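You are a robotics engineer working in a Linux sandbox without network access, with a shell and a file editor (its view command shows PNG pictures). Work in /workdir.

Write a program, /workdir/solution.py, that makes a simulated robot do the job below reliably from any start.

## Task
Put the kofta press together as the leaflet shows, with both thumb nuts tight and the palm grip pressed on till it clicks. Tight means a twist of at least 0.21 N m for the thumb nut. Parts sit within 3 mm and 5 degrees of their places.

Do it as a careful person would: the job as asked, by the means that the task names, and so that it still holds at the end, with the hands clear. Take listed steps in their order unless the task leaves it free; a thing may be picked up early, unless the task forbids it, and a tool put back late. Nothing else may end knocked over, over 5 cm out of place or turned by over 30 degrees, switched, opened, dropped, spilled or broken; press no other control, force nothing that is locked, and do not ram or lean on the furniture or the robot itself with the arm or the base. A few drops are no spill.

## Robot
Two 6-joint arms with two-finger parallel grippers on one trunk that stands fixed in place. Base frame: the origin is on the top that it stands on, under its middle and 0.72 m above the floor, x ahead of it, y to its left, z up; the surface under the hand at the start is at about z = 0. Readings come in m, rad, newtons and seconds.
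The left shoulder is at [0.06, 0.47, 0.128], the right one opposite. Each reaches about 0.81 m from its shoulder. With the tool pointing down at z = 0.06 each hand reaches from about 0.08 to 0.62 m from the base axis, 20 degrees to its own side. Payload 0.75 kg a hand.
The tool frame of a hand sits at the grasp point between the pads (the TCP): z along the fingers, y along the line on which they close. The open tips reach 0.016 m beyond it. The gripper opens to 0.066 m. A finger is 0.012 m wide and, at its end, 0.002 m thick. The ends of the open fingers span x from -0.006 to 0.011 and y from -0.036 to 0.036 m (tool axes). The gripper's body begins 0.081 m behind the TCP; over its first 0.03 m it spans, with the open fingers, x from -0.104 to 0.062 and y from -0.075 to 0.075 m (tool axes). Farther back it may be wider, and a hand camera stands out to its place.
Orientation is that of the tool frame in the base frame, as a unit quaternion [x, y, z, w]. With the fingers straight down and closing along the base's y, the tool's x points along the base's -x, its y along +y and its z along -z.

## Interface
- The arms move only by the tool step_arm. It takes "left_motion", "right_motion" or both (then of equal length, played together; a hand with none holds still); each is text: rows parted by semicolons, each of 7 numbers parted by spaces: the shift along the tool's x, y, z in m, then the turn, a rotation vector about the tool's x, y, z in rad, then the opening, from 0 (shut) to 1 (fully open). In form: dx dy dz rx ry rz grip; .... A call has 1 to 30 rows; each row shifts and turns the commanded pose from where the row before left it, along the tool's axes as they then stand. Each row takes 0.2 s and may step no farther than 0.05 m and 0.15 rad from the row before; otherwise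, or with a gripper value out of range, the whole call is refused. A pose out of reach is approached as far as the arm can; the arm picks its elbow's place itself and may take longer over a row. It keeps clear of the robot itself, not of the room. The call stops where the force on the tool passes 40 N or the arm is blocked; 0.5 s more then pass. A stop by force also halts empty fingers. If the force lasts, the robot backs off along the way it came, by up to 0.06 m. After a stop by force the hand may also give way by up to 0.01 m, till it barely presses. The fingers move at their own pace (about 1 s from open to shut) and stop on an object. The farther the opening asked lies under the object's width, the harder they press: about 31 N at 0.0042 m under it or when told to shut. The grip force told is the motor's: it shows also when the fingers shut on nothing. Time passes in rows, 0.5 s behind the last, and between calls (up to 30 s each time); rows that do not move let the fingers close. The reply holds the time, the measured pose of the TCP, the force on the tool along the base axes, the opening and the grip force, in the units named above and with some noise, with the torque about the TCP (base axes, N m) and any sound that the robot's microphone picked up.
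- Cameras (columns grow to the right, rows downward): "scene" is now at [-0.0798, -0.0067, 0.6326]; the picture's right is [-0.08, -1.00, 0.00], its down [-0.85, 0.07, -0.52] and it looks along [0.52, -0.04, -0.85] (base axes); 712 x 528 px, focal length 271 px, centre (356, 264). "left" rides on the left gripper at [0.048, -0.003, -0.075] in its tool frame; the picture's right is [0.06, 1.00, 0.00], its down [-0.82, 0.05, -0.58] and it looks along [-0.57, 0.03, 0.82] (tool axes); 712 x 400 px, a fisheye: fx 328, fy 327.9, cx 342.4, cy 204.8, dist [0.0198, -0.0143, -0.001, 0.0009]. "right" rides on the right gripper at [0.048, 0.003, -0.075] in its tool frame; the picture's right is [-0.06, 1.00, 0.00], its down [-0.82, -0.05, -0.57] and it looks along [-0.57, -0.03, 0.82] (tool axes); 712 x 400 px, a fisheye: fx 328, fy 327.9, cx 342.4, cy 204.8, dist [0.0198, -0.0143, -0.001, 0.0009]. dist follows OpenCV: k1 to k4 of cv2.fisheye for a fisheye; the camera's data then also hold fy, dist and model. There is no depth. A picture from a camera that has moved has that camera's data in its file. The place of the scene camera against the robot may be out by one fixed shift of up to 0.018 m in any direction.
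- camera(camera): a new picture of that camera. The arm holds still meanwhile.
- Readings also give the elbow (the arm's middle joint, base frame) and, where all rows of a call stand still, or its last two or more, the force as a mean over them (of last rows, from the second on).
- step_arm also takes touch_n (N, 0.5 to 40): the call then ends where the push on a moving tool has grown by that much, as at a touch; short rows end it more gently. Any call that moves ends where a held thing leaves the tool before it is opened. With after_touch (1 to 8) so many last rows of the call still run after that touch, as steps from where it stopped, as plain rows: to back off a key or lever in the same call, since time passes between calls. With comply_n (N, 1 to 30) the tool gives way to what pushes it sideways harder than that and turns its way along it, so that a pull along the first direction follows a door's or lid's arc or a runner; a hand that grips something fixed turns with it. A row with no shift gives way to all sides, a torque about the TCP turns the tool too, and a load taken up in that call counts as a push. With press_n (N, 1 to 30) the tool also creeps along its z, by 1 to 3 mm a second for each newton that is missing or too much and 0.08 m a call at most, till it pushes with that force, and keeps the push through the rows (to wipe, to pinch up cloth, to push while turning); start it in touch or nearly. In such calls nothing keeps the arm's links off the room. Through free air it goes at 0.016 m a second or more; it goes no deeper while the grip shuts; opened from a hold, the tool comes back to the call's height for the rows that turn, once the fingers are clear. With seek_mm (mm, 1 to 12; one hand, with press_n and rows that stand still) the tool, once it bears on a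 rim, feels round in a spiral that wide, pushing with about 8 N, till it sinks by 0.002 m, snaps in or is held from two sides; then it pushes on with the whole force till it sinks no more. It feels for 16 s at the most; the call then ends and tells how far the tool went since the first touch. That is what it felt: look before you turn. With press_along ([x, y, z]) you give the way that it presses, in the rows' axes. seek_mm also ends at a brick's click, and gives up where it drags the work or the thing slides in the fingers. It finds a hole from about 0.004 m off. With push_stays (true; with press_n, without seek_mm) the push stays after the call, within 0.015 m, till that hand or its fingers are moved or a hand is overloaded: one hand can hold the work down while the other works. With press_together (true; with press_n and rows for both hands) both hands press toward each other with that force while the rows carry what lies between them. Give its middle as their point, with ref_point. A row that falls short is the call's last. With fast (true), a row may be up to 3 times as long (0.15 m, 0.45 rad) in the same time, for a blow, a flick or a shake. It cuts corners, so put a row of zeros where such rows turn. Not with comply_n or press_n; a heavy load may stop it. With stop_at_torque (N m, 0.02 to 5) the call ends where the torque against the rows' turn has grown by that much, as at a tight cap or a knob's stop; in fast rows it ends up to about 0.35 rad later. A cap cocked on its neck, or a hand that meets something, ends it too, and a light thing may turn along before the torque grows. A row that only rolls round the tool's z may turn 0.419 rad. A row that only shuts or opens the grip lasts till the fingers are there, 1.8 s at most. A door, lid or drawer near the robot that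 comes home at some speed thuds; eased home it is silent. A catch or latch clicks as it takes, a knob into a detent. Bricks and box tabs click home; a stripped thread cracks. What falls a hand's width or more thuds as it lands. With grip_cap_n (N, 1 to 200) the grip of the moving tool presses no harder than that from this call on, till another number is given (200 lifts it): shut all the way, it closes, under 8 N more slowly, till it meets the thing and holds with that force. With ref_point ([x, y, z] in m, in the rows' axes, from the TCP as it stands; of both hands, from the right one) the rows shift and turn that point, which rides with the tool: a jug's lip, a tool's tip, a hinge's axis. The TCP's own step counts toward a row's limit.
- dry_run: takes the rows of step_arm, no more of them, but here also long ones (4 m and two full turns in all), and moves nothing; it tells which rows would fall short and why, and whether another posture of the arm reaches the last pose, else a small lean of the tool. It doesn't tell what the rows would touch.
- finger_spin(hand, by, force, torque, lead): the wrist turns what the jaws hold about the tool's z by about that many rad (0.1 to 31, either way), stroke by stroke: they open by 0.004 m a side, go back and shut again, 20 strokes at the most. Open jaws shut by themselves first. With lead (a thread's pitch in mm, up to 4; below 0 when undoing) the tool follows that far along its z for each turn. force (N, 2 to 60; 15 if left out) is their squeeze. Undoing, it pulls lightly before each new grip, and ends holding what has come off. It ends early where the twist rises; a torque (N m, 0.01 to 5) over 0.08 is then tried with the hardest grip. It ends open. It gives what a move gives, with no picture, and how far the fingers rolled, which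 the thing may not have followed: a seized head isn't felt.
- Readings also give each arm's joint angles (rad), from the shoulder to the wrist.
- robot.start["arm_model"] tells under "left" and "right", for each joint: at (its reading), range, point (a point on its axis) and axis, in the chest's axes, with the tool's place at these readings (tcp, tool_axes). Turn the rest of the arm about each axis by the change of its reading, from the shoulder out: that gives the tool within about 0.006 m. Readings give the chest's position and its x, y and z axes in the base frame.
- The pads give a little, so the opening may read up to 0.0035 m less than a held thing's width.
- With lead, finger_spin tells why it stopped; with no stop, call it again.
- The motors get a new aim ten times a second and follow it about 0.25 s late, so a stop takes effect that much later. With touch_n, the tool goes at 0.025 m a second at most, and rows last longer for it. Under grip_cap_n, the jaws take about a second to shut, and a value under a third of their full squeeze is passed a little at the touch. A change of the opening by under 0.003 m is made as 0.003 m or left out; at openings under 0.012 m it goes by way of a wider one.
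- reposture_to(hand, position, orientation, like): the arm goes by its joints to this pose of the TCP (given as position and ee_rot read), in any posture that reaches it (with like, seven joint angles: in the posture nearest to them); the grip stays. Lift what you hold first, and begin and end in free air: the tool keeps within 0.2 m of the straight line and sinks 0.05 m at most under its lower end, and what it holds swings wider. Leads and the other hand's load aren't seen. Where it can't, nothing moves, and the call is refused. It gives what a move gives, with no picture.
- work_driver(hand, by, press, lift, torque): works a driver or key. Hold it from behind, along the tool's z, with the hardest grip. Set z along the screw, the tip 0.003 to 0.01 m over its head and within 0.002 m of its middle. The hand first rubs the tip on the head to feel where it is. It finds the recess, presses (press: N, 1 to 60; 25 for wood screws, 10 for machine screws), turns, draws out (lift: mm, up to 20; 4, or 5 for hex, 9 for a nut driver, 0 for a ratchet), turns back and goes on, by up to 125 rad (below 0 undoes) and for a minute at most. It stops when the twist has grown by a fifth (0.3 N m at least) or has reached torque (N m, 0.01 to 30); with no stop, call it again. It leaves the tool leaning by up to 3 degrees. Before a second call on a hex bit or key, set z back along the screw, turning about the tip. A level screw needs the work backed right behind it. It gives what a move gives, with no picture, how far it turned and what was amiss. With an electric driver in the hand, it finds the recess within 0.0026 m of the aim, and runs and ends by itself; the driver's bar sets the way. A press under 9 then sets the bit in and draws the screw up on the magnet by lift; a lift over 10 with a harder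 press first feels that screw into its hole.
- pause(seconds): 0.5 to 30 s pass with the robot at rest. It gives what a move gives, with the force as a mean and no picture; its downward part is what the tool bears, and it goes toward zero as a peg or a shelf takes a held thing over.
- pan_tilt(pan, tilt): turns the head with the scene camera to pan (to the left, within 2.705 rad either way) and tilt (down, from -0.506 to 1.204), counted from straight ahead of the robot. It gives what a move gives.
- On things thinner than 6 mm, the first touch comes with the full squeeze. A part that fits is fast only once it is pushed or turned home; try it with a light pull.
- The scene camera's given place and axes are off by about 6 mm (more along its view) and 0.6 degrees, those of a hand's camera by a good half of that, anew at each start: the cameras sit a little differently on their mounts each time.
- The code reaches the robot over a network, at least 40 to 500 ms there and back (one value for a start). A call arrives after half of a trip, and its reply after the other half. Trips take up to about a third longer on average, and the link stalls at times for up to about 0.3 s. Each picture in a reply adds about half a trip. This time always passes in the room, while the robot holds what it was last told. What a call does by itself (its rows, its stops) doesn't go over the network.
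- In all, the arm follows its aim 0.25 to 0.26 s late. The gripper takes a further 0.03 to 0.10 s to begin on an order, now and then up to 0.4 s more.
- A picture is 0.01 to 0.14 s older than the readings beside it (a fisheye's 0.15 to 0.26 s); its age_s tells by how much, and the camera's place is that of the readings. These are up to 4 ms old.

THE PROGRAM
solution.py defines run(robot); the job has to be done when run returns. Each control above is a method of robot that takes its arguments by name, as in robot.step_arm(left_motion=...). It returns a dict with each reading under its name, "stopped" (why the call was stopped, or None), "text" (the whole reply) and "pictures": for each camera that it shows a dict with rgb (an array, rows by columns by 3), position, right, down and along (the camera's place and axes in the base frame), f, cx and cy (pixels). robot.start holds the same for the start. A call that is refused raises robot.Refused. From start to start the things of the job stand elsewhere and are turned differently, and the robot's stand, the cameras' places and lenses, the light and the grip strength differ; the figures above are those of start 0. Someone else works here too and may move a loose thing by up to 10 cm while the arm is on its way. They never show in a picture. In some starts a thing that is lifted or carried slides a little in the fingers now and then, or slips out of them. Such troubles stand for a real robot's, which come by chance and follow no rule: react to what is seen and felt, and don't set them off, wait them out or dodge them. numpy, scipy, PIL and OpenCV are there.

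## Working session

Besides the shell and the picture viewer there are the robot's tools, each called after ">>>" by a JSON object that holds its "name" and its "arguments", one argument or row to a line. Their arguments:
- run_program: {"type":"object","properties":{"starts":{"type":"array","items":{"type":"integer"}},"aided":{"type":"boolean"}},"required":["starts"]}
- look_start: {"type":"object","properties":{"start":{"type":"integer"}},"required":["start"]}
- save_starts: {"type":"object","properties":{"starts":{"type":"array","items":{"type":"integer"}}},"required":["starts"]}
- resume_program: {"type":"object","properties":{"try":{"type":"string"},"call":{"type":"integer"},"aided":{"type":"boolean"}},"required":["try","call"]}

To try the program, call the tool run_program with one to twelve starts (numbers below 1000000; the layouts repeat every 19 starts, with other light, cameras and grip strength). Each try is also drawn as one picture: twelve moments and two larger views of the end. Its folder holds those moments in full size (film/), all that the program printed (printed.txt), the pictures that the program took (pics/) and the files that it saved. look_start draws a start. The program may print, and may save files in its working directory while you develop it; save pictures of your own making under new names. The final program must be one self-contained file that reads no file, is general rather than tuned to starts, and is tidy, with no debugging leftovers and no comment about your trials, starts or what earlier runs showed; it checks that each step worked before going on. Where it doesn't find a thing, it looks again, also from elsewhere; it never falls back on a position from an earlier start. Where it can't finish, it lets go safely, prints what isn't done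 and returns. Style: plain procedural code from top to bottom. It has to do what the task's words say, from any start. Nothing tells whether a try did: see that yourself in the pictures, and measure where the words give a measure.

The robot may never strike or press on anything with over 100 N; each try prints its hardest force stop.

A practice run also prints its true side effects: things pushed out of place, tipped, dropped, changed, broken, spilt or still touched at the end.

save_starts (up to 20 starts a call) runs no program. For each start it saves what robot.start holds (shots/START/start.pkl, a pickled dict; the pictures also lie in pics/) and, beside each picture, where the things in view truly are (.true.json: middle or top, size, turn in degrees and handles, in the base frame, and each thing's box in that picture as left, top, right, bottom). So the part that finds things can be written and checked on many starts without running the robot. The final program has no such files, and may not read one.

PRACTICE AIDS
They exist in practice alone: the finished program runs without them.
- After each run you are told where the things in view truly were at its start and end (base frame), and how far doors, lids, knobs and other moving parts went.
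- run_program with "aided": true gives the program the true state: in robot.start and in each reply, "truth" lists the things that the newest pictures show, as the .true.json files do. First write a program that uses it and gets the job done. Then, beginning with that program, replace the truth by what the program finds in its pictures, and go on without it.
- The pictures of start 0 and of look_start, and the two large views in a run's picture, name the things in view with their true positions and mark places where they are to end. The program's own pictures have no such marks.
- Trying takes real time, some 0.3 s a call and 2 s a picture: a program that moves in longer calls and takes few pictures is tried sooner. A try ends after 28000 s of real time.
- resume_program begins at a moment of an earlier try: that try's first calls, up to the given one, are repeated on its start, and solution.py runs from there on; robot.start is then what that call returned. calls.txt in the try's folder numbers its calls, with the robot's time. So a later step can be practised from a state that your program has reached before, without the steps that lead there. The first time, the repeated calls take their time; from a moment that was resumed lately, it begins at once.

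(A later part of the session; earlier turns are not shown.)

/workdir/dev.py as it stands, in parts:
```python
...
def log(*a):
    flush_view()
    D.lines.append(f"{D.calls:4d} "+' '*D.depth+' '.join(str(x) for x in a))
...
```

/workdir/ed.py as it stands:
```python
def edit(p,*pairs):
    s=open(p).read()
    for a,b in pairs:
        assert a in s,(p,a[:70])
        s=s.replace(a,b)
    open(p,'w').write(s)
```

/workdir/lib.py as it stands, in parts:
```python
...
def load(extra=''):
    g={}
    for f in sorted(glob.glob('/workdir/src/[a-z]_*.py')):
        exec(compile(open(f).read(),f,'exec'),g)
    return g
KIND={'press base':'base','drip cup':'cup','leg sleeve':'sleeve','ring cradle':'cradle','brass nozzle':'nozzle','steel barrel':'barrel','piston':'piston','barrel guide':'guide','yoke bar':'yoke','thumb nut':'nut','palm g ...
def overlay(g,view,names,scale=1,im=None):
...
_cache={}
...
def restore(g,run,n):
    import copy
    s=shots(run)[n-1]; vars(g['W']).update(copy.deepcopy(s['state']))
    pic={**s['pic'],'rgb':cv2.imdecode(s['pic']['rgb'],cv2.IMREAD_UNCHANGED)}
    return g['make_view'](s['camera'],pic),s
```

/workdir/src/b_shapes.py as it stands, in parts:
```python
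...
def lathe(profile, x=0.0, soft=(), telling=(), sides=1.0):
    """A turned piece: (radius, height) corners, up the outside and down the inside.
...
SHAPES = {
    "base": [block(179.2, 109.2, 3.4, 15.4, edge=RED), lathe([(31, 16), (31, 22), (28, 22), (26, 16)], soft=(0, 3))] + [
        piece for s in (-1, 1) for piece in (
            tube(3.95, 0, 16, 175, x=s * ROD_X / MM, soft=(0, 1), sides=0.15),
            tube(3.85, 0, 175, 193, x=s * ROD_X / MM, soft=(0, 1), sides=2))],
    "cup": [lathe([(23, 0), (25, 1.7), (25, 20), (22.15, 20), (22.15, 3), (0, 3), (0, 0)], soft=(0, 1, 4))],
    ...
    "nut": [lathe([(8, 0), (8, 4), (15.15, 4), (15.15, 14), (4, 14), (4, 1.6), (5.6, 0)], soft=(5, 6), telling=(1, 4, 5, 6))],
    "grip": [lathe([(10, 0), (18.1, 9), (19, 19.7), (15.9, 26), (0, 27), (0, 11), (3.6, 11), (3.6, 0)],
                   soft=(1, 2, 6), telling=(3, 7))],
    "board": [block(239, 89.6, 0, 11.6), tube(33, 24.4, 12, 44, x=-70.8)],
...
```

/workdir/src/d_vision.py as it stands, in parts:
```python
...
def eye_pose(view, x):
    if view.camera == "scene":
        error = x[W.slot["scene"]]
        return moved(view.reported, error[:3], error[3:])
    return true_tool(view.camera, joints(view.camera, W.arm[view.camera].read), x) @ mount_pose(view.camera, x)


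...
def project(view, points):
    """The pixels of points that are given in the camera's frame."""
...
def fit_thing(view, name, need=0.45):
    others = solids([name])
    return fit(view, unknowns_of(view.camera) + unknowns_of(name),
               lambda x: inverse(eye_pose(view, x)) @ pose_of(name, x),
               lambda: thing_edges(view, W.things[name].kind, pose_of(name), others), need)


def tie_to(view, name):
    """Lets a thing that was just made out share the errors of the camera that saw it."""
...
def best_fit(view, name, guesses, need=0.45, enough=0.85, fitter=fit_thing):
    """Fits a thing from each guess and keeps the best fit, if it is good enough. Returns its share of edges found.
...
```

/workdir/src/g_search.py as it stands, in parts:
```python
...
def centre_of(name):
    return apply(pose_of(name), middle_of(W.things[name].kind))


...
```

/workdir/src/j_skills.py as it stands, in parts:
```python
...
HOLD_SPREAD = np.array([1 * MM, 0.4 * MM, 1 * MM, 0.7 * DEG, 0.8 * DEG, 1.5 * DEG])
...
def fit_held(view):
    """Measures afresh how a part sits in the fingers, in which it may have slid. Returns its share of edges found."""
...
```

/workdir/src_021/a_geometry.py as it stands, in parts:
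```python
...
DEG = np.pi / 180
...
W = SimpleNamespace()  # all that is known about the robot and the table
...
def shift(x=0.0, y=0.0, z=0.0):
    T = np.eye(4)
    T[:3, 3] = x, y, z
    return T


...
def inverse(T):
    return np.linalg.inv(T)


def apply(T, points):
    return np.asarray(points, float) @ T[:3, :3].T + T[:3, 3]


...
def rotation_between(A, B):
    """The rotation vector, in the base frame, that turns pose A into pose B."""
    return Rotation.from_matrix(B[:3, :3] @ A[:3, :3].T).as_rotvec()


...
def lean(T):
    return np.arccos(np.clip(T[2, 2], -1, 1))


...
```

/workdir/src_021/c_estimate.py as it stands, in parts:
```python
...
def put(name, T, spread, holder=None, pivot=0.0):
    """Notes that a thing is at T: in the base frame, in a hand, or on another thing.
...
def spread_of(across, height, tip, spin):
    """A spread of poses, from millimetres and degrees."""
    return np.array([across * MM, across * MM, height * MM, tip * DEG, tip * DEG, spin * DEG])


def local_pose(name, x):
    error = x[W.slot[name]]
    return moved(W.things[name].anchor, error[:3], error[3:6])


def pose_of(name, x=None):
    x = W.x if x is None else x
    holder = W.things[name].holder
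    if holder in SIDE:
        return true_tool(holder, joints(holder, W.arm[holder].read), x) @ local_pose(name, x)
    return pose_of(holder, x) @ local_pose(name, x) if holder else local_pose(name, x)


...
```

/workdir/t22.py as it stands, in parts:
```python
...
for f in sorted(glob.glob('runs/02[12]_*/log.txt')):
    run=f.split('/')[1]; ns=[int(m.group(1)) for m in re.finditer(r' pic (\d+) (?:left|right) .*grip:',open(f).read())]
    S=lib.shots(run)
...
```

```bash
cd /workdir && cat src/l_nuts.py src/m_job.py; cat dev.py lib.py
```

```text
# ---------------------------------------------------------------- the thumb nuts

PITCH = 1.25 * MM
STROKE = 2.7  # how far the wrist rolls to either side
NEAR_YOKE = 177.8 * MM  # the first nut waits here, for alone it would rock the yoke
TIGHT, LEAST_TIGHT = 0.39, 0.33  # twists as read, with the wrist's friction in them


def note_nut(name, height):
    put(name, shift(W.things[name].anchor[0, 3], 0, height), spread_of(0.4, 0.8, 0.3, 0), "base")


def height_of(name):
    return local_pose(name, W.x)[2, 3]


def take_nut(name, squeeze):
    """Takes a nut on its rod from straight above, with the wrist rolled back. Returns the hand and its hold."""
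    note_nut(name, height_of(name))
    spot = pose_of(name)[:3, 3] + UP * 18.5 * MM
    hand = min(SIDE, key=lambda hand: distance_from(hand, spot))
    hold = inverse(pose_of(name)) @ shift(*spot) @ pointing(outward(hand, spot)) @ turn("z", -STROKE)
    close_in(hand, name, hold, width_of("nut"), 42 * MM, squeeze)
    return hand, hold


def run_down(name, lowest):
    """Spins a nut down its rod, stroke by stroke, till it is snug or at the height lowest."""
    hand, hold = take_nut(name, 14)
    for _ in range(16):
        wanted = np.clip((height_of(name) - lowest) / PITCH * 2 * np.pi, 0, 2 * STROKE)
        start = joints(hand, W.arm[hand].read)[5]
        stopped = roll(hand, wanted, stop_at_torque=0.13)
        turned = abs(joints(hand, W.arm[hand].read)[5] - start)
        note_nut(name, height_of(name) - turned / (2 * np.pi) * PITCH)
        set_grip(hand, 42 * MM)
        if wanted < 2 * STROKE and not stopped or stopped and height_of(name) < NEAR_YOKE + 1 * MM:
            return rise(hand, HOVER)
        roll(hand, -turned)
        look(hand, name)
        for _ in range(3):
            if np.abs(steer(hand, pose_of(name) @ hold)[:3]).max() < 1 * MM:
                break
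        set_grip(hand, 0, 14)
    raise Trouble(f"the {name} doesn't run down")


def tighten(name):
    """Twists a nut till it is tight, or the fingers slip on it. Returns the twist, and how far the wrist rolled."""
    hand = take_nut(name, 200)[0]
    arm, before, most, turned, most_at = W.arm[hand], 0.0, 0.0, 0.0, 0.0
    while turned < 2 * STROKE - 0.2 and most < TIGHT and (most < LEAST_TIGHT or turned < most_at + 1.2):
        step = np.clip((TIGHT + 0.05 - max(before, arm.twist)) / 2.7, 0.025, 0.12)
        before = arm.twist if turned else 0.0
        if send(hand, [arm.aim @ turn("z", step)], rest=3) or arm.opening < width_of("nut") - 4.5 * MM:
            break
        turned += step
        if (before + arm.twist) / 2 > most:
            most, most_at = (before + arm.twist) / 2, turned
    relax(hand)
    set_grip(hand, 42 * MM)
    rise(hand, HOVER)
    return most, most_at


def fasten():
    """Runs both nuts down, then tightens them in turn till neither gives any more."""
    bring_base()
    for name, lowest in (("nut", NEAR_YOKE), ("nut 2", 173 * MM)):
        if height_of(name) > NEAR_YOKE + 0.5 * MM:
            run_down(name, lowest)
    firm = 0
    for name in ("nut 2", "nut") * 4:
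        twist, turned = tighten(name)
        firm = firm + 1 if twist > LEAST_TIGHT else 0
        if firm >= 3 and turned < 0.8:
            return
    raise Trouble("the nuts don't get tight")


# ---------------------------------------------------------------- the job

def calibrate(hand):
    """Learns the errors of an arm by looking at the base and the things round it from several sides."""
    seen = 0
    for yaw, tilt in ((0, 10), (45, 10), (-45, 10), (0, 35)):
        view = visit([hand], pose_of("base")[:3, 3] + UP * 0.05, (0.34, 0.4, 0.46),
                     [(yaw, tilt + more) for more in (0, 10, 20)], W.things)
        if view:
            fit_fingers(view)
            if (fit_thing(view, "base", 0.55) or 0) >= 0.55:
                fit_near_things(view)
                seen += 1
    if seen < 2:
        raise Trouble(f"the {hand} hand doesn't see the base")


def survey():
    """Finds all things with the head, calibrates the arms on them, and checks each part from close by."""
    start_estimate()
    note(W.robot.pan_tilt(pan=0.0, tilt=1.0))
    view = scene_view()
    W.table = table_top(view)
    find_leaflet(view)
    clearest = find(view, "base")
    if clearest < 0.55:
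        raise Trouble("the base can't be found")
    review(view, NAMES[1:])
    W.unknown_height = 0.085 if "piston" in W.things else 0.135
    for hand in SIDE:
        calibrate(hand)
    if (fit_thing(scene_view(), "base") or 0) < clearest - 0.2:
        raise Trouble("the base was moved")
    for name in sorted(PARTS, key=lambda name: centre_of(name)[1] if name in W.things else 1.0):
        locate(name)
    W.unknown_height = 0.0


def push_on(name, place):
    """Takes hold of a part that has stuck on its way into its place, and pushes it on."""
    plan = plan_carry(name, [place])
    if not plan:
        raise Trouble(f"no hand can push the {name} on")
    take_hold(plan[1], name, plan[2])
    look(plan[1])
    set_down(plan[1], [place])


def carry(name, places):
    """Takes a part to one of the places, or to the table if no one grasp serves for taking and fitting it."""
    plan, kind = plan_carry(name, places), W.things[name].kind
    if not plan and kind in ("sleeve", "barrel") and is_on_side(pose_of(name)):  # both ends are alike
        put(name, turned_over(kind, pose_of(name)), spread_of(2, 0.3, 0.1, 2))
        plan = plan_carry(name, places)
    hand, hold, places = (*plan[1:], places) if plan else plan_relay(name, places)
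    pick(hand, name, hold)
    set_down(hand, places)


def assemble(name):
    """Brings a part to its place, and sees that it sits there."""
    for attempt in range(6):
        bring_base()
        if not is_seated(name):
            locate(name)
        if is_seated(name, (3 + 0.4 * attempt) * MM):
            kind = W.things[name].kind
            W.fitted += [name] * (kind not in ("nut", "grip"))
            return put(name, shift(W.things[name].anchor[0, 3], 0, PLACES[kind][0] * MM), spread_of(1, 1, 0.5, 0.5), "base")
        T, places = pose_of(name), places_on_base(name)
        entered = [place for place in places if is_guided(T, place)]
        if entered:
            push_on(name, min(entered, key=lambda place: np.linalg.norm(rotation_between(goal_of(place), T))))
        else:
            carry(name, places)
    raise Trouble(f"the {name} isn't in its place")


def click_grip():
    """Presses on the top of the palm grip with shut fingers, till it clicks."""
    def touch(hand, yaw, tilt):
        top = apply(pose_of("grip"), UP * 27 * MM)
        return shift(*top) @ pointing(outward(hand, top) + yaw, tilt) @ shift(-4 * MM, 0, -16 * MM)

    assemble("grip")
    if W.clicked:
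        return
    ways = [cheapest(hand, [(2 * tilt, lowering(touch(hand, yaw, tilt), HOVER), (hand, yaw, tilt))
                            for yaw in YAWS for tilt in TILTS[:4]], 0, obstacles(["grip"])) for hand in SIDE]
    way = min(ways, key=lambda way: way[0])[1]
    if way is None:
        raise Trouble("no hand can press on the palm grip")
    hand = way[0]
    park(other_hand(hand))
    W.arm[hand].grip = FULL_OPENING
    travel(hand, moved(touch(*way), UP * HOVER))
    look(hand, "grip")
    set_grip(hand, 0)
    for up in (20, 10, 6):
        steer(hand, moved(touch(*way), UP * up * MM))
    push_down(hand, moved(touch(*way), -UP * 10 * MM), 80 * MM, till_click=True)
    relax(hand)
    rise(hand, HOVER)
    if not W.clicked:
        raise Trouble("the palm grip hasn't clicked")


def succeeds(step, *arguments, tries=6):
    """Tries a step several times, getting clear in between and avoiding the grasps that have failed."""
    for _ in range(tries):
        W.grasp = None
        try:
            step(*arguments)
            return True
        except (Trouble, W.robot.Refused) as trouble:
            print(f"Trouble: {trouble}")
            if step is not recover:
                W.failed += [W.grasp] if W.grasp else []
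                succeeds(recover, tries=6)
    return False


def run(robot):
    begin(robot)
    steps = [("finding the parts", survey)] + [(f"fitting the {name}", assemble, name) for name in PARTS[:-1]]
    steps += [("tightening the nuts", fasten), ("pressing on the palm grip", click_grip)]
    while steps and succeeds(*steps[0][1:]):
        del steps[0]
        W.failed, W.clicked = [], False
    for hand in SIDE:
        succeeds(park, hand, tries=2)
    print("Not done: " + ", ".join(step[0] for step in steps) if steps else "The press is assembled.")


# ================================================================ dev harness (not part of the solution)
import pickle, time, traceback, os
KIND={'press base':'base','drip cup':'cup','leg sleeve':'sleeve','ring cradle':'cradle','brass nozzle':'nozzle','steel barrel':'barrel','piston':'piston','barrel guide':'guide','yoke bar':'yoke','thumb nut':'nut','palm grip':'grip','wooden rest':'rest','drying board':'board','leaflet':'leaflet'}
D=SimpleNamespace(lines=[],n=0,calls=0,truth=None,depth=0,t0=time.time(),view=None,fits=[],shots=[],cpu=time.process_time())
np.set_printoptions(precision=1,suppress=True,linewidth=200)
def log(*a):
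    flush_view()
    D.lines.append(f"{D.calls:4d} "+' '*D.depth+' '.join(str(x) for x in a))
def m6(v): return np.r_[np.asarray(v[:3])/MM,np.asarray(v[3:])/DEG]
def flush_view():
    if D.view is None: return
    v,D.view=D.view,None
    D.lines.append(f"{D.calls:4d} "+' '*D.depth+f"pic {D.n} {v.camera} "+' '.join(D.fits))
    im=v.image.clip(0,255).astype(np.uint8)[:,:,::-1].copy()
    for n in v.tried:
        if n not in W.things: continue
        T=pose_of(n); e=thing_edges(v,W.things[n].kind,T,solids([n]))
        if len(e[0])==0: continue
        px,nr,_=project_edges(v,inverse(eye_pose(v,W.x))@T,e); off,w=match_edges(v,px,nr,e[4],1.2)
        for p,o,ww in zip(px,off,w): cv2.circle(im,tuple(int(round(c*16)) for c in p),10,(255,255,0) if ww>0.5 and abs(o)<1.2 else (255,0,255),-1,cv2.LINE_AA,4)
    cv2.putText(im,str(D.n),(5,15),0,0.5,(0,255,255)); cv2.imwrite(f'o{D.n:03d}.jpg',im)
class Spy:
    def __init__(s,r): s.r=r; s.start=r.start; s.Refused=r.Refused; D.truth=r.start.get('truth')
    def __getattr__(s,k):
        def f(**a):
            flush_view()
            r=getattr(s.r,k)(**a); D.calls+=1
            if k=='camera':
                D.n+=1; D.truth=r.get('truth')
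                D.shots.append(dict(n=D.n,camera=a['camera'],pic={q:(cv2.imencode('.png',z)[1] if q=='rgb' else z) for q,z in r['pictures'][a['camera']].items()},truth=D.truth,state=state()))
            else:
                extra=[l for l in r['text'].split('\n') if not l.startswith(('clock','left_','right_','chest','head','left joints','right joints','stops so far'))]
                if extra or r['stopped']: log('>>',k,extra)
            return r
        return f
def state():
    import copy
    return copy.deepcopy({k:(v.astype(np.float64) if k=='P' else v) for k,v in vars(W).items() if k not in('robot','reply')})
def vs_truth(n):
    if not D.truth: return ''
    k=W.things[n].kind; T=pose_of(n)
    ts=[t for t in D.truth if KIND.get(t['name'])==k]
    if not ts: return ''
    c=apply(T,[0,0,HALF[k]*MM]); t=min(ts,key=lambda t:np.linalg.norm(c-t['centre']))
    return ' e%s t%.0f/%s'%(str(np.rint((c-t['centre'])/MM).astype(int)).replace('  ',' '),lean(T)/DEG,t['tilt'])
HALF=dict(base=96.5,cup=10,sleeve=25,cradle=4,nozzle=22,barrel=40,piston=66,guide=8.5,yoke=4,nut=7,grip=13.5,rest=8,board=22,leaflet=132)
def wrap_fn(name,before=None,after=None):
    if name not in globals(): return
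    f=globals()[name]
    def g(*a,**k):
        if before: log(before(*a,**k)); D.depth+=1
        try: r=f(*a,**k)
        except Trouble as e:
            if before: log('TROUBLE',e)
            raise
        finally:
            if before: D.depth-=1
        if after:
            t=after(r,*a,**k)
            if t: log(t)
        return r
    globals()[name]=g
def _pic(r,*a,**k): D.view=r; r.tried=[]; D.fits=[]
def _fit(r,v,n,*a,**k):
    if r is not None and D.view is v:
        v.tried.append(n); D.fits.append(f"{n}:{r:.2f}"+vs_truth(n)+(' L'+str(m6(W.x[W.slot[n]])) if W.things[n].holder else '')+';')
def ang(T): return f"tilt {np.degrees(np.arccos(np.clip(-T[2,2],-1,1))):.0f}"
def _best(r,v,n,gs,*a,**k):
    D.inside=False
    if D.view is v and gs:
        if n in W.things and (r or n!='base'): _fit(r,v,n)
        elif n not in W.things: D.fits.append(n+':none;')
_bf=best_fit
def best_fit(*a,**k):
    D.inside=True
    return _bf(*a,**k)
D.inside=False
wrap_fn('picture',after=_pic); wrap_fn('fit_thing',after=lambda *a,**k:None if D.inside else _fit(*a,**k)); wrap_fn('best_fit',after=_best)
wrap_fn('tighten',after=lambda r,n:f"tight {n} {r}")
wrap_fn('roll',after=lambda r,h,a,**k:f"roll {a:.2f} twist {W.arm[h].twist} {bool(r)}")
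wrap_fn('send',after=lambda r,h,a,*x,**k:f"twist {W.arm[h].twist} F {W.arm[h].force} {W.arm[h].opening/MM:.1f}" if k.get('rest')==3 else '')
wrap_fn('plan_tow',after=lambda r:f"TOW {r[0]} {len(r[1])} {r[2]} {r[4]}")
wrap_fn('steer',after=lambda r,h,g,*a,**k:f"steer z={g[2,3]/MM:.1f} miss {m6(r)} trim {np.rint(W.arm[h].trim/MM).astype(int)} F {np.rint(W.arm[h].force).astype(int)}")
wrap_fn('set_grip',after=lambda r,h,o,*a,**k:f"grip {o/MM:.0f} -> {W.arm[h].opening/MM:.1f} {W.arm[h].squeeze}N")
wrap_fn('travel',after=lambda r,h,g,*a,**k:f"travel {h} {g[:3,3]/MM} {ang(g)} miss {m6(miss_of(h,g))[:3]}")
wrap_fn('pick',before=lambda h,n,hold,*a:f"PICK {n} {h} {ang(hold)} q={joints(h,pose_of(n)@hold)} cpu {time.process_time()-D.cpu:.0f} real {time.time()-D.t0:.0f}")
for _n in ('set_down','survey','calibrate','drag','tighten','run_down','push_on','click_grip','give_up','recover','assemble','put_aside','locate','review_table','sweep_for','locate_base','lower','let_go','hand_over'):
    wrap_fn(_n,before=(lambda n:lambda *a,**k:n.upper()+' '+' '.join(x for x in a if isinstance(x,str)))(_n))
_run=run
def run(robot):
    try: _run(Spy(robot))
    except Exception: log(traceback.format_exc()); print(traceback.format_exc()[-90:])
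    finally:
        log('END cpu',time.process_time()-D.cpu,'real',time.time()-D.t0)
        print('cpu',round(time.process_time()-D.cpu)); open('log.txt','w').write('\n'.join(D.lines)+'\n'); pickle.dump(D.shots,open('shots.pkl','wb'))
"""dev: loads src/*.py into one namespace"""
import glob,pickle,cv2,numpy as np
def load(extra=''):
    g={}
    for f in sorted(glob.glob('/workdir/src/[a-z]_*.py')):
        exec(compile(open(f).read(),f,'exec'),g)
    return g
KIND={'press base':'base','drip cup':'cup','leg sleeve':'sleeve','ring cradle':'cradle','brass nozzle':'nozzle','steel barrel':'barrel','piston':'piston','barrel guide':'guide','yoke bar':'yoke','thumb nut':'nut','palm grip':'grip','wooden rest':'rest','drying board':'board','leaflet':'leaflet'}
def overlay(g,view,names,scale=1,im=None):
    W=g['W']
    if im is None:
        im=cv2.resize(view.image.clip(0,255).astype(np.uint8)[:,:,::-1].copy(),None,fx=scale,fy=scale,interpolation=cv2.INTER_CUBIC)
    for n in names:
        T=g['pose_of'](n); e=g['thing_edges'](view,W.things[n].kind,T,g['solids']([n]))
        if len(e[0])==0: continue
        M=np.linalg.inv(g['eye_pose'](view,W.x))@T
        px,nr,_=g['project_edges'](view,M,e)
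        off,w=g['match_edges'](view,px,nr,e[4],1.2)
        for p,o,ww in zip(px,off,w):
            c=(255,255,0) if ww>0.5 and abs(o)<1.2 else (255,0,255)
            cv2.circle(im,tuple(int(round(v*16)) for v in (p+0.5)*scale-0.5),12,c,-1,cv2.LINE_AA,4)
    return im
_cache={}
def shots(run):
    if run not in _cache: _cache[run]=pickle.load(open(f'/workdir/runs/{run}/shots.pkl','rb'))
    return _cache[run]
def restore(g,run,n):
    import copy
    s=shots(run)[n-1]; vars(g['W']).update(copy.deepcopy(s['state']))
    pic={**s['pic'],'rgb':cv2.imdecode(s['pic']['rgb'],cv2.IMREAD_UNCHANGED)}
    return g['make_view'](s['camera'],pic),s
```

```bash
cd /workdir && cat lw.sh t25.py; grep -n "PICK grip" runs/022_start*/log.txt | cut -c1-140
```

```text
#!/bin/bash
# lw.sh run from to [grep-v] : log lines by call number, short
f=/workdir/runs/$1/log.txt
awk -v a=$2 -v b=$3 '$1+0>=a && $1+0<=b' $f | grep -Ev "${4:-XXXX}" | sed 's/  */ /g; s/\[ /[/g; s/ \]/]/g; s/ t0\/0//g; s/ trim \[[^]]*\]//; s/steer //; s/miss //; s/-0\. /0 /g; s/\. / /g; s/\.\]/]/g; s/; base:\([0-9.]*\) e[^;]*;/; base:\1/' | cut -c1-${5:-150}
import sys
exec(open('t23.py').read().split("if __name__")[0])
for far in (1,0):
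    R=np.array([trial(n,[0,48,82,180]) for n,d in views[int(sys.argv[1])::2] if (d>.17)==far][:16])
    print('far' if far else 'near','upright',(100*R[:,0]).astype(int)); 
    for k,t in ((1,48),(2,82),(3,180)): print('  margin',t,np.sort((100*(R[:,0]-R[:,k])).astype(int)))
runs/022_start1/log.txt:1347:1282   PICK grip right tilt 40 q=[ 1.8 -0.2  2.6 -0.1  0.7 -2.4] cpu 230 real 3809
runs/022_start1/log.txt:1367:1298   PICK grip right tilt 50 q=[ 1.7 -0.   2.3  0.   1.1  0.3] cpu 234 real 3844
runs/022_start1/log.txt:1477:1404   PICK grip right tilt 10 q=[ 1.2  0.8  1.  -0.   1.1  0.1] cpu 259 real 4159
runs/022_start11/log.txt:895: 874   PICK grip right tilt 20 q=[ 1.   0.3  1.9 -0.   1.3 -0. ] cpu 147 real 2517
runs/022_start12/log.txt:953: 913   PICK grip right tilt 50 q=[ 0.4  0.8  1.2  1.   1.2 -1.9] cpu 139 real 2913
runs/022_start15/log.txt:948: 920   PICK grip right tilt 10 q=[ 1.2  0.   2.3  0.   0.7 -0.2] cpu 150 real 2901
runs/022_start16/log.txt:939: 902   PICK grip right tilt 0 q=[ 0.3  0.1  2.2 -0.   0.9  0. ] cpu 168 real 3311
runs/022_start17/log.txt:998: 949   PICK grip right tilt 40 q=[ 0.2  0.7  1.3 -0.1  1.8 -0.1] cpu 181 real 3078
runs/022_start6/log.txt:68:  62  PICK grip left tilt 0 q=[1.1 0.6 1.4 0.  1.2 0. ] cpu 34 real 244
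runs/022_start6/log.txt:1273:1215   PICK grip left tilt 10 q=[ 1.4  0.1  2.2 -0.   0.7  0.1] cpu 233 real 3844
```

```bash
cd /workdir && awk '/PICK grip/{p=1} p' runs/022_start12/log.txt | grep -v steer | cut -c1-230 | head -60
```

```text
 913   PICK grip right tilt 50 q=[ 0.4  0.8  1.2  1.   1.2 -1.9] cpu 139 real 2913
 914    travel right [ 523.3 -151.9   48.7] tilt 50 miss [-1.8  2.3  1.6]
 915    pic 159 right base:0.82 e[1 3 1] t0/0; grip:0.69 e[ 5 3 -1] t0/0;
 918    pic 160 right base:0.86 e[1 3 1] t0/0; grip:0.60 e[ 5 3 -1] t0/0;
 922    grip 0 -> 36.3 33.5N
 924   pic 161 right grip:0.64 e[ 4 7 -2] t12/1 L[ -3.4  -0.1   5.5  -0.  -11.8  -0.1]; base:0.88 e[1 3 1] t0/0;
 924   SET_DOWN right
 926    travel right [297.8 117.6 259.6] tilt 38 miss [ 5.6 -0.4  8.6]
 927    pic 162 right grip:0.66 e[ 1 3 -3] t1/13 L[-0.3  0.   0.5  0.1 -0.4 -0.3]; base:0.85 e[1 2 1] t0/0;
 930    pic 163 right grip:0.59 e[ 2 4 -2] t1/13 L[-0.1 -0.1  0.   0.2 -0.2 -0.7]; base:0.86 e[1 2 1] t0/0;
 933    pic 164 right grip:0.64 e[ 2 4 -1] t0/12 L[-0.2  0.   0.4  0.1 -0.4 -0.4]; base:0.86 e[1 2 1] t0/0;
 933    LOWER right
 940     pic 165 right grip:0.65 e[ 2 3 -2] t0/12 L[-0.1  0.2  0.3  0.  -0.4 -0.1]; base:0.82 e[1 2 1] t0/0;
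 942     pic 166 right grip:0.65 e[ 2 4 -1] t1/12 L[-0.1  0.2  0.2 -0.1 -0.1  0.3]; base:0.82 e[1 2 1] t0/0;
 944     pic 167 right grip:0.64 e[ 1 3 -2] t1/12 L[ 0.  -0.   0.   0.2 -0.  -0.6]; base:0.85 e[1 2 1] t0/0;
 946     pic 168 right grip:0.62 e[ 2 3 -2] t1/12 L[ 0.2  0.1 -0.3  0.2  0.  -0.6]; base:0.84 e[1 2 1] t0/0;
 953     pic 169 right grip:0.61 e[ 2 4 -2] t1/11 L[-0.2  0.2  0.4 -0.  -0.4  0.1]; base:0.83 e[1 2 1] t0/0;
 955     pic 170 right grip:0.63 e[ 1 3 -1] t1/12 L[ 0.   0.1 -0.1  0.1 -0.  -0.4]; base:0.87 e[1 2 1] t0/0;
 957     pic 171 right grip:0.64 e[ 2 3 -2] t1/12 L[-0.1 -0.2  0.1  0.2 -0.  -0.8]; base:0.86 e[1 2 1] t0/0;
 959     pic 172 right grip:0.62 e[ 2 3 -2] t1/12 L[-0.  -0.2 -0.   0.3  0.  -0.9]; base:0.86 e[1 2 1] t0/0;
 964    pic 173 right grip:0.66 e[ 1 2 -1] t1/5 L[ 0.1  0.  -1.1  0.1 -0.7 -0.2]; base:0.85 e[1 2 1] t0/0;
 964    LET_GO right
 965     grip 54 -> 54.2 0.1N
 967     pic 174 right base:0.80 e[1 2 1] t0/0; grip:0.79 e[ 1 2 -1] t1/0 L[-1.8  0.9 -0.8  0.4  1.1  0. ];
 970  travel right [ 270. -560.  340.] tilt 10 miss [ 1.   2.7 -6. ]
 972  travel left [301.8 120.1 277.1] tilt 0 miss [0.1 1.3 1.2]
 973  pic 175 left base:0.81 e[1 2 1] t0/0; grip:0.69 e[1 4 0] t0/0 L[ 0.1  0.4  0.9 -0.   0.   0. ];
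 974  grip 0 -> 0.0 24.8N
 980  >> step_arm ['heard: snap']
 984 travel left [270. 560. 340.] tilt 10 miss [ 8.5 -2.8  2.8]
 984 END cpu 161.879331329 real 3178.484066963196
```

```bash
cd /workdir && awk '/PICK grip/{p=1} p' runs/022_start11/log.txt | grep -v steer | cut -c1-200 | head -20; cat tr.py crop.py
```

```text
 874   PICK grip right tilt 20 q=[ 1.   0.3  1.9 -0.   1.3 -0. ] cpu 147 real 2517
 875    travel right [ 227.7 -187.    58.2] tilt 20 miss [-1.2 -0.3  1.5]
 876    pic 157 right base:0.78 e[ 9 21 0] t0/0; grip:0.92 e[10 20 0] t0/0;
 879    pic 158 right grip:0.91 e[10 20 0] t0/0;
 883    grip 0 -> 36.7 33.4N
 885   pic 159 right grip:0.86 e[10 19 0] t11/0 L[ 2.8 -1.1  1.5  2.9 10.5  1.9];
 885   SET_DOWN right
 887    travel right [233.2  14.3 255.4] tilt 10 miss [-0.3 -0.9  4.7]
 888    pic 160 right grip:0.83 e[ 9 22 -1] t1/12 L[ 0.1  0.   0.3 -0.1  0.2 -0. ]; base:0.87 e[ 9 21 0] t0/0;
 891    pic 161 right grip:0.81 e[ 9 22 0] t0/12 L[ 0.1  0.   0.3 -0.1  0.3 -0. ]; base:0.84 e[ 9 21 0] t0/0;
 893    pic 162 right grip:0.85 e[10 22 0] t0/11 L[ 0.1  0.1  0.3 -0.1  0.3 -0. ]; base:0.85 e[ 9 21 0] t0/0;
 893    LOWER right
 901    pic 163 right grip:0.78 e[ 9 22 0] t0/5 L[ 0.3  0.  -0.4  0.   0.4  0.1]; base:0.81 e[ 9 21 0] t0/0;
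 901    LET_GO right
 902     grip 54 -> 53.8 0.0N
 904     pic 164 right base:0.87 e[ 8 21 0] t0/0; grip:0.82 e[10 21 0] t1/0 L[-0.7 -0.7  1.1  0.6  0.2 -0. ];
 907  travel right [ 270. -560.  340.] tilt 10 miss [ 5.2 -1.1  0.7]
 909  travel left [233.9  18.2 277.2] tilt 10 miss [ 2.  -0.1 -0.4]
 910  pic 165 left base:0.79 e[ 9 22 0] t0/0; grip:0.79 e[ 8 23 0] t0/0 L[-0.9  0.7  0.9  0.  -0.  -0. ];
 911  grip 0 -> 0.0 26.0N
"""tr.py run names n1 n2 ..: truth relative to base"""
import sys,glob,pickle,numpy as np
d=f'/workdir/runs/{sys.argv[1]}'
S={s['n']:s for s in pickle.load(open(d+'/shots.pkl','rb'))}
for n in sys.argv[3:]:
    T=S[int(n)]['truth'] or []
    b=[t for t in T if t['name']=='press base']
    out=[]
    for t in T:
        if any(k in t['name'] for k in sys.argv[2].split(',')) and b:
            c=(np.array(t['centre'])-b[0]['centre'])*1000; c[2]=t['centre'][2]*1000
            out.append(f"{t['name'].split()[-1]} {np.round(c,1)} t{t['tilt']} y{t['yaw']:.0f}")
    print(n,'; '.join(out))
"""crop.py out.png scale size RUN:pic:name ... : crops round a thing, raw and with its model"""
import sys,numpy as np
from lib import *
g=load(); W=g['W']; globals().update({k:v for k,v in g.items() if k[0]!='_'})
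out,sc,size=sys.argv[1],float(sys.argv[2]),int(sys.argv[3]); tiles=[]
for a in sys.argv[4:]:
    run,n,name=a.split(':'); v,s=restore(g,run,int(n))
    t=[t for t in s['truth'] if KIND[t['name']]==name.split()[0]]
    c=centre_of(name) if name in W.things else np.array(t[0]['centre'])
    p=project(v,apply(inverse(eye_pose(v,W.x)),c)); im=cv2.imdecode(s['pic']['rgb'],1)[:,:,::-1]
    d=np.linalg.norm(c-eye_pose(v,W.x)[:3,3]); w=int(size*v.focal[0]/d/1000)
    tile=cv2.resize(cv2.getRectSubPix(np.ascontiguousarray(im),(w,w),tuple(map(float,p))),(int(sc),int(sc)),interpolation=cv2.INTER_CUBIC)
    cv2.putText(tile,a[-14:],(2,12),0,0.4,(0,255,255)); tiles.append(tile)
k=min(len(tiles),5); tiles+=[0*tiles[0]]*(-len(tiles)%k)
cv2.imwrite(out,np.vstack([np.hstack(tiles[i:i+k]) for i in range(0,len(tiles),k)]))
```

```bash
cd /workdir && cat > t26.py <<'E'
"""in-hand fits of a part: estimate's tilt against truth, first picture after the pick"""
import sys,glob,re,numpy as np,os
from lib import *
import lib
g=load(); W=g['W']; globals().update({k:v for k,v in g.items() if k[0]!='_'})
kind=sys.argv[1]
for d in sorted(glob.glob('runs/02[12]_start*')):
    run=os.path.basename(d)
    if not os.path.exists(d+'/log.txt'): continue
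    L=open(d+'/log.txt').read().split('\n'); firsts=[]; armed=False
    for l in L:
        if 'PICK '+kind in l: armed=True
        if armed and re.search(r'pic \d+ \w+ '+kind+r'[ 2]*:\S+ e\[[^]]*\] t\S+ L',l):
            firsts.append((int(re.search(r'pic (\d+)',l).group(1)),re.search(kind+r'[ 2]*:[^;]*',l).group(0))); armed=False
    for n,old in firsts:
        v,s=restore(g,run,n); W.fitted=getattr(W,'fitted',[])
        arm=W.arm[v.camera]; name=arm.held; seat=arm.seat.copy()
        sh=fit_held(v); T=pose_of(name)
        t=min([t for t in s['truth'] if KIND[t['name']]==kind],key=lambda t:np.linalg.norm(centre_of(name)-t['centre']))
        print(run,n,'new %.2f t%.0f/%s'%(sh,lean(T)/DEG,t['tilt']),np.round(rotation_between(seat,local_pose(name,W.x))/DEG,1),'| old',re.sub(r' +',' ',old)[:40])
    lib._cache.clear()
E
OMP_NUM_THREADS=1 timeout 550 python t26.py grip
```

```text
021_start0 165 new 0.85 t2/1 [0.2 0.7 0. ] | old grip:0.84 e[ 4 -7 1] t1/1 L[ 1.4 -0.2 -0
021_start13 170 new 0.49 t0/1 [-0.1 -0.6  0.5] | old grip:0.59 e[ -1 -12 1] t1/1 L[-2.5 0.2 0
021_start14 162 new 0.81 t0/0 [ 0.   0.1 -0.1] | old grip:0.80 e[-7 -3 -1] t1/0 L[-0.5 0. 1. 
021_start14 173 new 0.82 t0/1 [-0.  -0.4  0.1] | old grip:0.75 e[-5 -4 0] t1/1 L[-1.2 0. -0.6
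021_start3 158 new 0.76 t1/1 [-0.2  0.4  0.4] | old grip:0.70 e[-6 1 0] t2/1 L[-0.4 0.1 0.5 
021_start3 169 new 0.85 t1/0 [ 0.2  1.3 -0. ] | old grip:0.73 e[-6 -1 2] t0/0 L[ 1.5 -0.1 -0
021_start4 177 new 0.79 t1/1 [-0.2  0.3  0.3] | old grip:0.87 e[ 0 -9 0] t1/1 L[ 0.4 0.1 0.5
021_start6 26 new 0.82 t3/2 [0.1 2.5 0. ] | old grip:0.78 e[-6 5 2] t1/2 L[ 0.8 -0.1 1.2
021_start7 166 new 0.76 t0/1 [ 0.1 -0.3 -0.1] | old grip:0.76 e[ 3 9 -1] t1/1 L[-1.6 0.1 0.3
021_start8 169 new 0.69 t0/0 [-0. -0. -0.] | old grip:0.79 e[ 4 1 -1] t8/0 L[ 2.5 0.7 1.6
022_start1 221 new 0.68 t34/0 [0.8 4.4 2. ] | old grip:0.82 e[-4 -1 2] t39/0 L[-1.1 -0.8 3
022_start1 246 new 0.79 t1/1 [-0.3  0.5  0.3] | old grip:0.90 e[-5 -3 0] t1/1 L[ 0.4 0.1 -0.
022_start11 159 new 0.62 t0/0 [-0.1 -0.1 -0.2] | old grip:0.86 e[10 19 0] t11/0 L[ 2.8 -1.1 1
022_start12 161 new 0.57 t0/1 [ 0.2 -0.1 -1.4] | old grip:0.64 e[ 4 7 -2] t12/1 L[ -3.4 -0.1 
022_start15 158 new 0.80 t1/0 [ 0.2  0.6 -0.1] | old grip:0.84 e[ -3 -11 2] t0/0 L[-1.3 -0.1 
022_start16 157 new 0.82 t1/0 [0.1 1.  0. ] | old grip:0.79 e[-3 -2 0] t0/0 L[ 0.2 0. -0. 
022_start17 171 new 0.89 t1/0 [-0.1  0.5 -0.3] | old grip:0.96 e[7 3 0] t1/0 L[-0. 0.3 0.2 -0
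022_start6 26 new 0.81 t1/1 [ 0.1  0.9 -0. ] | old grip:0.77 e[-5 6 0] t1/1 L[ 0.1 0. -0.2 
022_start6 204 new 0.82 t1/0 [ 0.1  0.5 -0.1] | old grip:0.90 e[-7 2 0] t1/0 L[ 0.3 -0. 0.6 
```

```bash
cd /workdir && cat > t27.py <<'E'
import sys,numpy as np
from lib import *
import lib
g=load(); W=g['W']; globals().update({k:v for k,v in g.items() if k[0]!='_'})
tiles=[]
for a in sys.argv[1:]:
    run,n=a.split(':'); v,s=restore(g,run,int(n)); W.fitted=getattr(W,'fitted',[])
    name=W.arm[v.camera].held; sh=fit_held(v)
    raw=cv2.resize(v.image.clip(0,255).astype(np.uint8)[:,:,::-1].copy(),None,fx=1.5,fy=1.5,interpolation=cv2.INTER_CUBIC)
    im=overlay(g,v,[name],1.5); p=project(v,apply(inverse(eye_pose(v,W.x)),centre_of(name)))*1.5
    t=np.vstack([cv2.getRectSubPix(x,(330,300),tuple(map(float,p))) for x in (raw,im)]); cv2.putText(t,f'{a[-12:]} {sh:.2f}',(2,12),0,0.45,(0,255,255)); tiles.append(t)
cv2.imwrite('v/a.png',np.hstack(tiles))
E
OMP_NUM_THREADS=1 python t27.py 021_start13:170 022_start12:161 022_start11:159 022_start17:171
```

```text
(no output)
```

View /workdir/v/a.png

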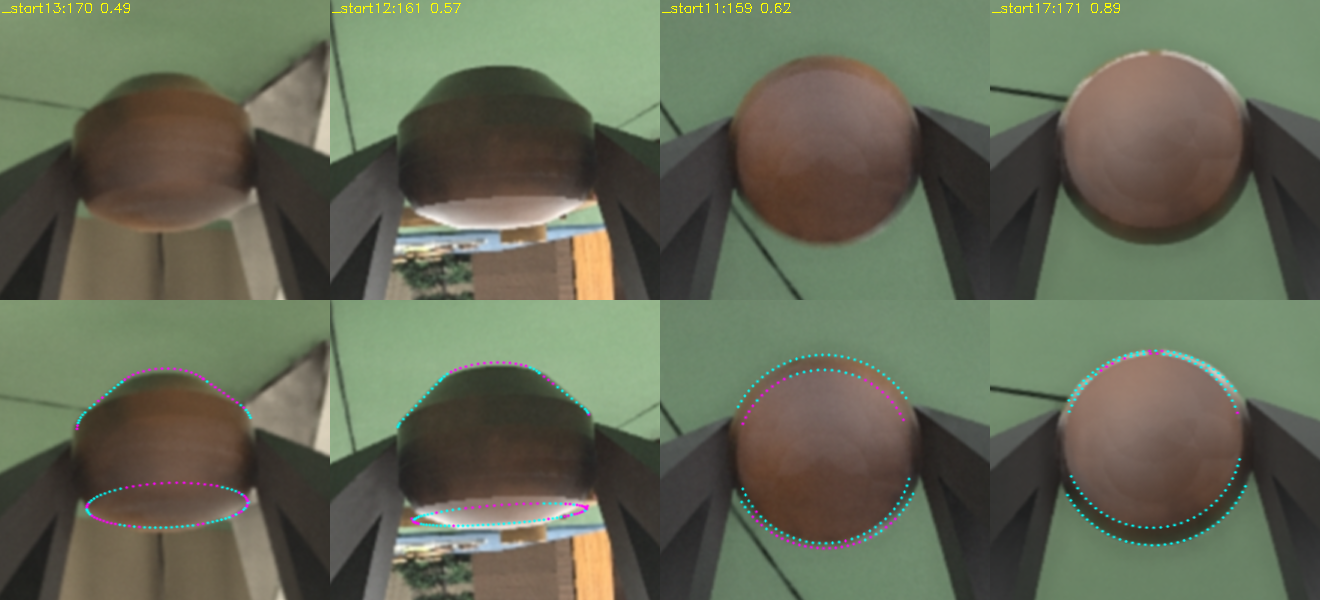

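```bash
cd /workdir && cat t23.py t24.py | head -70
```

```text
import sys,re,time,numpy as np,collections
from lib import *
g=load(); W=g['W']; globals().update({k:v for k,v in g.items() if k[0]!='_'})
S=shots('grips'); views=[]
for i,s in enumerate(S):
    t=[t for t in s['truth'] or [] if t['name']=='palm grip']
    if t and t[0]['tilt']==0 and t[0]['centre'][2]<0.02 and s['state']['things']['grip'].holder is None:
        v,_=restore(g,'grips',i+1); d=np.linalg.norm(centre_of('grip')-eye_pose(v,W.x)[:3,3])
        if d<0.3: views.append((i+1,d))
print(len(views))
def trial(n,tilts):
    v,s=restore(g,'grips',n); W.fitted=[]; c=centre_of('grip')*[1,1,0]; keep=W.x,W.P,W.things,W.slot; out=[]
    for tilt in tilts:
        W.x,W.P,W.things,W.slot=keep
        out.append(best_fit(v,'grip',[(0,(shift(*c)@resting('grip',tilt,y),spread_of(4,.3,.1,10))) for y in (YAWS[::3] if tilt%180 else [0])],0.1,enough=2))
    return out
if __name__=='__main__':
  for r3,z3,top in eval(sys.argv[1]):
    SHAPES['grip']=[lathe([(9.7,0),(17.6,8.8),(19,18.5),(r3,z3),(0,top),(0,0)],soft=(0,1,2),telling=(3,))]
    R=np.array([trial(n,[0]) for n,d in views[::2]]); D=np.array([d for n,d in views[::2]])
    print(r3,z3,top,'far',np.round(np.percentile(R[D>.17],[10,50]),2),'near',np.round(np.percentile(R[D<.17],[10,50]),2),flush=True)
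import sys,copy
exec(open('t23.py').read().split("def trial")[0])
part=int(sys.argv[1]); cache=[]
for n,d in views[part::3][:26]:
    v,s=restore(g,'grips',n); W.fitted=[]; c=centre_of('grip')*[1,1,0]
    best_fit(v,'grip',[(0,(shift(*c),spread_of(4,.3,.1,10)))],0.1); c=centre_of('grip')*[1,1,0]
    v,s=restore(g,'grips',n); W.fitted=[]; put('grip',shift(*c),spread_of(1,.3,.1,1)); tie_to(v,'grip')
    cache.append((v,copy.deepcopy({k:x for k,x in vars(W).items() if k!='table'})))
def score(p):
    SHAPES['grip']=[lathe([(p[0],0),(p[1],p[2]),(p[3],p[4]),(p[5],p[6]),(0,p[7]),(0,0)],soft=(0,1,2),telling=(3,))]; r=[]
    for v,st in cache:
        vars(W).update(st); W.x,W.P=W.x.copy(),W.P.copy(); r.append(fit_thing(v,'grip',0.0) or 0)
    return np.mean(r)
p=np.array([9.7,17.6,8.8,19,18.5,15.8,26,27.]); best=score(p); print(best,flush=True)
for step in (0.6,0.3,0.3):
    for i,k in ((5,.5),(6,1),(3,.5),(4,2),(1,.7),(2,2),(0,2)):
        for sgn in (1,-1):
            moved_=False
            while True:
                q=p.copy(); q[i]+=sgn*step*k; q[7]=max(27,q[6]+.01); sc=score(q)
                if sc>best+0.0005: p,best,moved_=q,sc,True
                else: break
            if moved_: break
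    print(np.round(p,2),round(best,3),flush=True)
```

```bash
cd /workdir && cat > t28.py <<'E'
import sys,copy,glob,os,re
exec(open('t23.py').read().split("def trial")[0])
import lib
part=int(sys.argv[1]); cache=[]
for n,d in views[part::4][:16]:
    v,s=restore(g,'grips',n); W.fitted=[]; c=centre_of('grip')*[1,1,0]
    best_fit(v,'grip',[(0,(shift(*c),spread_of(4,.3,.1,10)))],0.1); c=centre_of('grip')*[1,1,0]
    v,s=restore(g,'grips',n); W.fitted=[]; put('grip',shift(*c),spread_of(1,.3,.1,1)); tie_to(v,'grip')
    cache.append((v,copy.deepcopy({k:x for k,x in vars(W).items() if k!='table'})))
nt=len(cache)
held='021_start0:165 021_start13:170 021_start14:162 021_start14:173 021_start3:158 021_start3:169 021_start4:177 021_start6:26 021_start7:166 021_start8:169 022_start1:246 022_start11:159 022_start12:161 022_start15:158 022_start16:157 022_start17:171 022_start6:26 022_start6:204'.split()
for a in held:
    run,n=a.split(':'); lib._cache.clear(); v,s=restore(g,run,int(n)); W.fitted=[]; arm=W.arm[v.camera]
    put('grip',arm.seat,HOLD_SPREAD*[1.5,1,1.5,1,1,1],v.camera,arm.pads)
    cache.append((v,copy.deepcopy({k:x for k,x in vars(W).items() if k!='table'})))
def shares(p):
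    SHAPES['grip']=[lathe([(p[0],0),(p[1],p[2]),(p[3],p[4]),(p[5],p[6]),(0,p[7]),(0,11),(3.6,11),(3.6,0)],soft=(1,2,6),telling=(3,7))]; r=[]
    for v,st in cache:
        vars(W).update(st); W.x,W.P=W.x.copy(),W.P.copy(); r.append(fit_thing(v,'grip',0.0) or 0)
    return np.array(r)
score=lambda p:np.mean(np.minimum(shares(p),0.9))
p=np.array([[10,18.1,9,19,19.7,15.9,26,27.],[9,17.6,9,19,18,16.5,24.5,27.]][part]); best=score(p); print(best,flush=True)
for step in (0.6,0.3,0.3):
    for i,k in ((6,1),(5,.5),(3,.5),(4,2),(1,.7),(2,2),(0,2),(7,1)):
        for sgn in (1,-1):
            moved_=False
            while True:
                q=p.copy(); q[i]+=sgn*step*k; q[7]=max(q[7],q[6]+.01); sc=score(q)
                if sc>best+0.0005: p,best,moved_=q,sc,True
                else: break
            if moved_: break
    r=shares(p); print(np.round(p,2),round(best,3),np.sort((100*r[:nt]).astype(int)),np.sort((100*r[nt:]).astype(int)),flush=True)
E
export OMP_NUM_THREADS=1; (timeout 570 python t28.py 0 > a.txt 2>&1 & timeout 570 python t28.py 1 > b.txt 2>&1; wait); cat a.txt b.txt
```

```text
90
0.7587517755539139
[10.   18.52  9.   19.   19.7  15.9  26.   27.  ] 0.764 [21 69 69 70 75 76 77 78 80 80 81 81 83 84 86 87] [54 58 63 68 77 78 78 80 81 81 81 81 81 82 82 84 86 88]
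[10.   18.52  9.   19.   19.7  15.9  25.7  27.  ] 0.766 [19 69 70 70 75 76 76 79 80 80 80 81 83 85 86 87] [57 57 61 67 79 79 80 80 80 80 81 82 82 83 84 85 87 90]
[10.   18.52  9.   19.   19.7  15.9  25.7  27.  ] 0.766 [19 69 70 70 75 76 76 79 80 80 80 81 83 85 86 87] [57 57 61 67 79 79 80 80 80 80 81 82 82 83 84 85 87 90]
90
0.6915794767382498
[ 9.   18.44  9.   19.   18.   15.6  25.1  28.8 ] 0.78 [56 71 73 74 76 76 77 77 79 79 81 82 82 83 83 86] [53 62 67 76 76 78 79 80 80 81 81 81 81 82 82 85 85 89]
[10.2  18.65  9.   18.7  18.   15.9  25.1  29.1 ] 0.799 [59 73 76 77 78 79 80 80 82 82 83 83 83 84 85 87] [58 69 71 79 80 80 80 81 81 81 82 82 83 83 84 84 85 85]
[10.2  18.65  9.   18.7  18.   15.9  25.1  29.1 ] 0.799 [59 73 76 77 78 79 80 80 82 82 83 83 83 84 85 87] [58 69 71 79 80 80 80 81 81 81 82 82 83 83 84 84 85 85]
```

```bash
cd /workdir && python - <<'E'
s=open('t28.py').read()
s=s.replace("(p[5],p[6]),(0,p[7]),(0,11),(3.6,11),(3.6,0)],soft=(1,2,6),telling=(3,7))","(p[5],p[6]),(11,p[7]),(0,27),(0,11),(3.6,11),(3.6,0)],soft=(1,2,4,7),telling=(3,8))")
s=s.replace("[[10,18.1,9,19,19.7,15.9,26,27.],[9,17.6,9,19,18,16.5,24.5,27.]]","[[10.2,18.65,9,18.7,18,15.9,25.1,26.3],[10,18.5,9,18.9,17,16.2,24.8,26.2]]").replace("(0.6,0.3,0.3)","(0.4,0.2)")
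open('t28.py','w').write(s)
E
export OMP_NUM_THREADS=1; (timeout 570 python t28.py 0 > a.txt 2>&1 & timeout 570 python t28.py 1 > b.txt 2>&1; wait); cat a.txt b.txt
```

```text
90
0.7629164301501907
[10.2  18.65  9.   18.7  18.   15.9  25.5  26.7 ] 0.766 [19 56 66 68 68 70 72 75 80 81 82 83 83 84 86 87] [58 70 71 80 80 80 81 81 81 81 82 82 83 83 84 84 85 86]
[10.2  18.79  9.   18.8  18.   15.9  25.5  26.7 ] 0.768 [19 65 68 69 71 71 74 75 79 80 82 82 82 85 86 86] [57 66 72 78 79 79 80 81 81 82 82 82 82 83 84 84 85 85]
90
0.7563668184201853
[10.  18.5  9.  18.7 17.  15.8 25.2 26.6] 0.796 [56 73 73 76 78 80 81 81 81 82 83 83 83 85 86 87] [54 69 70 77 80 80 80 81 81 81 81 82 83 83 83 84 84 86]
[10.  18.5  9.  18.8 17.4 15.8 25.2 26.8] 0.797 [60 72 76 78 78 80 81 81 81 81 82 82 84 85 85 87] [53 65 69 80 80 80 81 81 81 81 82 82 83 83 83 84 85 86]
```

```bash
cd /workdir && python - <<'E'
from ed import edit
edit('src/b_shapes.py',('''[lathe([(10, 0), (18.1, 9), (19, 19.7), (15.9, 26), (0, 27), (0, 11), (3.6, 11), (3.6, 0)],
                   soft=(1, 2, 6), telling=(3, 7))]''','''[lathe([(10.1, 0), (18.6, 9), (18.8, 17.7), (15.9, 25.3), (11, 26.6), (0, 27), (0, 11), (3.6, 11), (3.6, 0)],
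                   soft=(1, 2, 4, 7), telling=(3, 8))]'''))
E
export OMP_NUM_THREADS=1; (timeout 500 python t25.py 0 > a.txt 2>&1 &) ; grep -n "DRAG\|TOW\|blocked" runs/022_start*/log.txt | cut -c1-150
```

```text
runs/022_start1/log.txt:64:  57  TOW 0.062 4 left []
runs/022_start1/log.txt:65:  57  DRAG left
runs/022_start1/log.txt:92:  84   >> step_arm ['stopped in row 2 (left hand): the arm was blocked; the commanded pose is now the measured one']
runs/022_start1/log.txt:94:  86   TROUBLE the left arm was stopped: stopped in row 2 (left hand): the arm was blocked; the commanded pose is now the m
runs/022_start1/log.txt:95:  86  TROUBLE the left arm was stopped: stopped in row 2 (left hand): the arm was blocked; the commanded pose is now the me
runs/022_start1/log.txt:102:  92  TOW 0.062 3 left []
runs/022_start1/log.txt:103:  92  DRAG left
runs/022_start10/log.txt:73:  69  TOW -0.062 5 left []
runs/022_start10/log.txt:74:  69  DRAG left
runs/022_start10/log.txt:102:  98   >> step_arm ['stopped in row 2 (left hand): the arm was blocked; the commanded pose is now the measured one']
runs/022_start10/log.txt:104: 100   TROUBLE the left arm was stopped: stopped in row 2 (left hand): the arm was blocked; the commanded pose is now the
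runs/022_start10/log.txt:105: 100  TROUBLE the left arm was stopped: stopped in row 2 (left hand): the arm was blocked; the commanded pose is now the 
runs/022_start10/log.txt:112: 107  TOW -0.062 4 left []
runs/022_start10/log.txt:113: 107  DRAG left
runs/022_start11/log.txt:78:  80  TOW -0.062 5 right []
runs/022_start11/log.txt:79:  80  DRAG right
runs/022_start15/log.txt:64:  58  TOW 0.062 4 left []
runs/022_start15/log.txt:65:  58  DRAG left
runs/022_start18/log.txt:60:  54  TOW -0.062 16 right ['nut 2']
runs/022_start18/log.txt:96:  87  TOW -0.062 16 right []
runs/022_start18/log.txt:97:  87  DRAG right
runs/022_start5/log.txt:66:  61  TOW -0.062 7 right []
runs/022_start5/log.txt:67:  61  DRAG right
runs/022_start6/log.txt:64:  59  TOW 0.062 13 left ['grip', 'sleeve']
runs/022_start6/log.txt:95:  86  TOW 0.062 13 left ['sleeve']
runs/022_start6/log.txt:126: 113  TOW 0.062 13 left []
runs/022_start6/log.txt:127: 113  DRAG left
```

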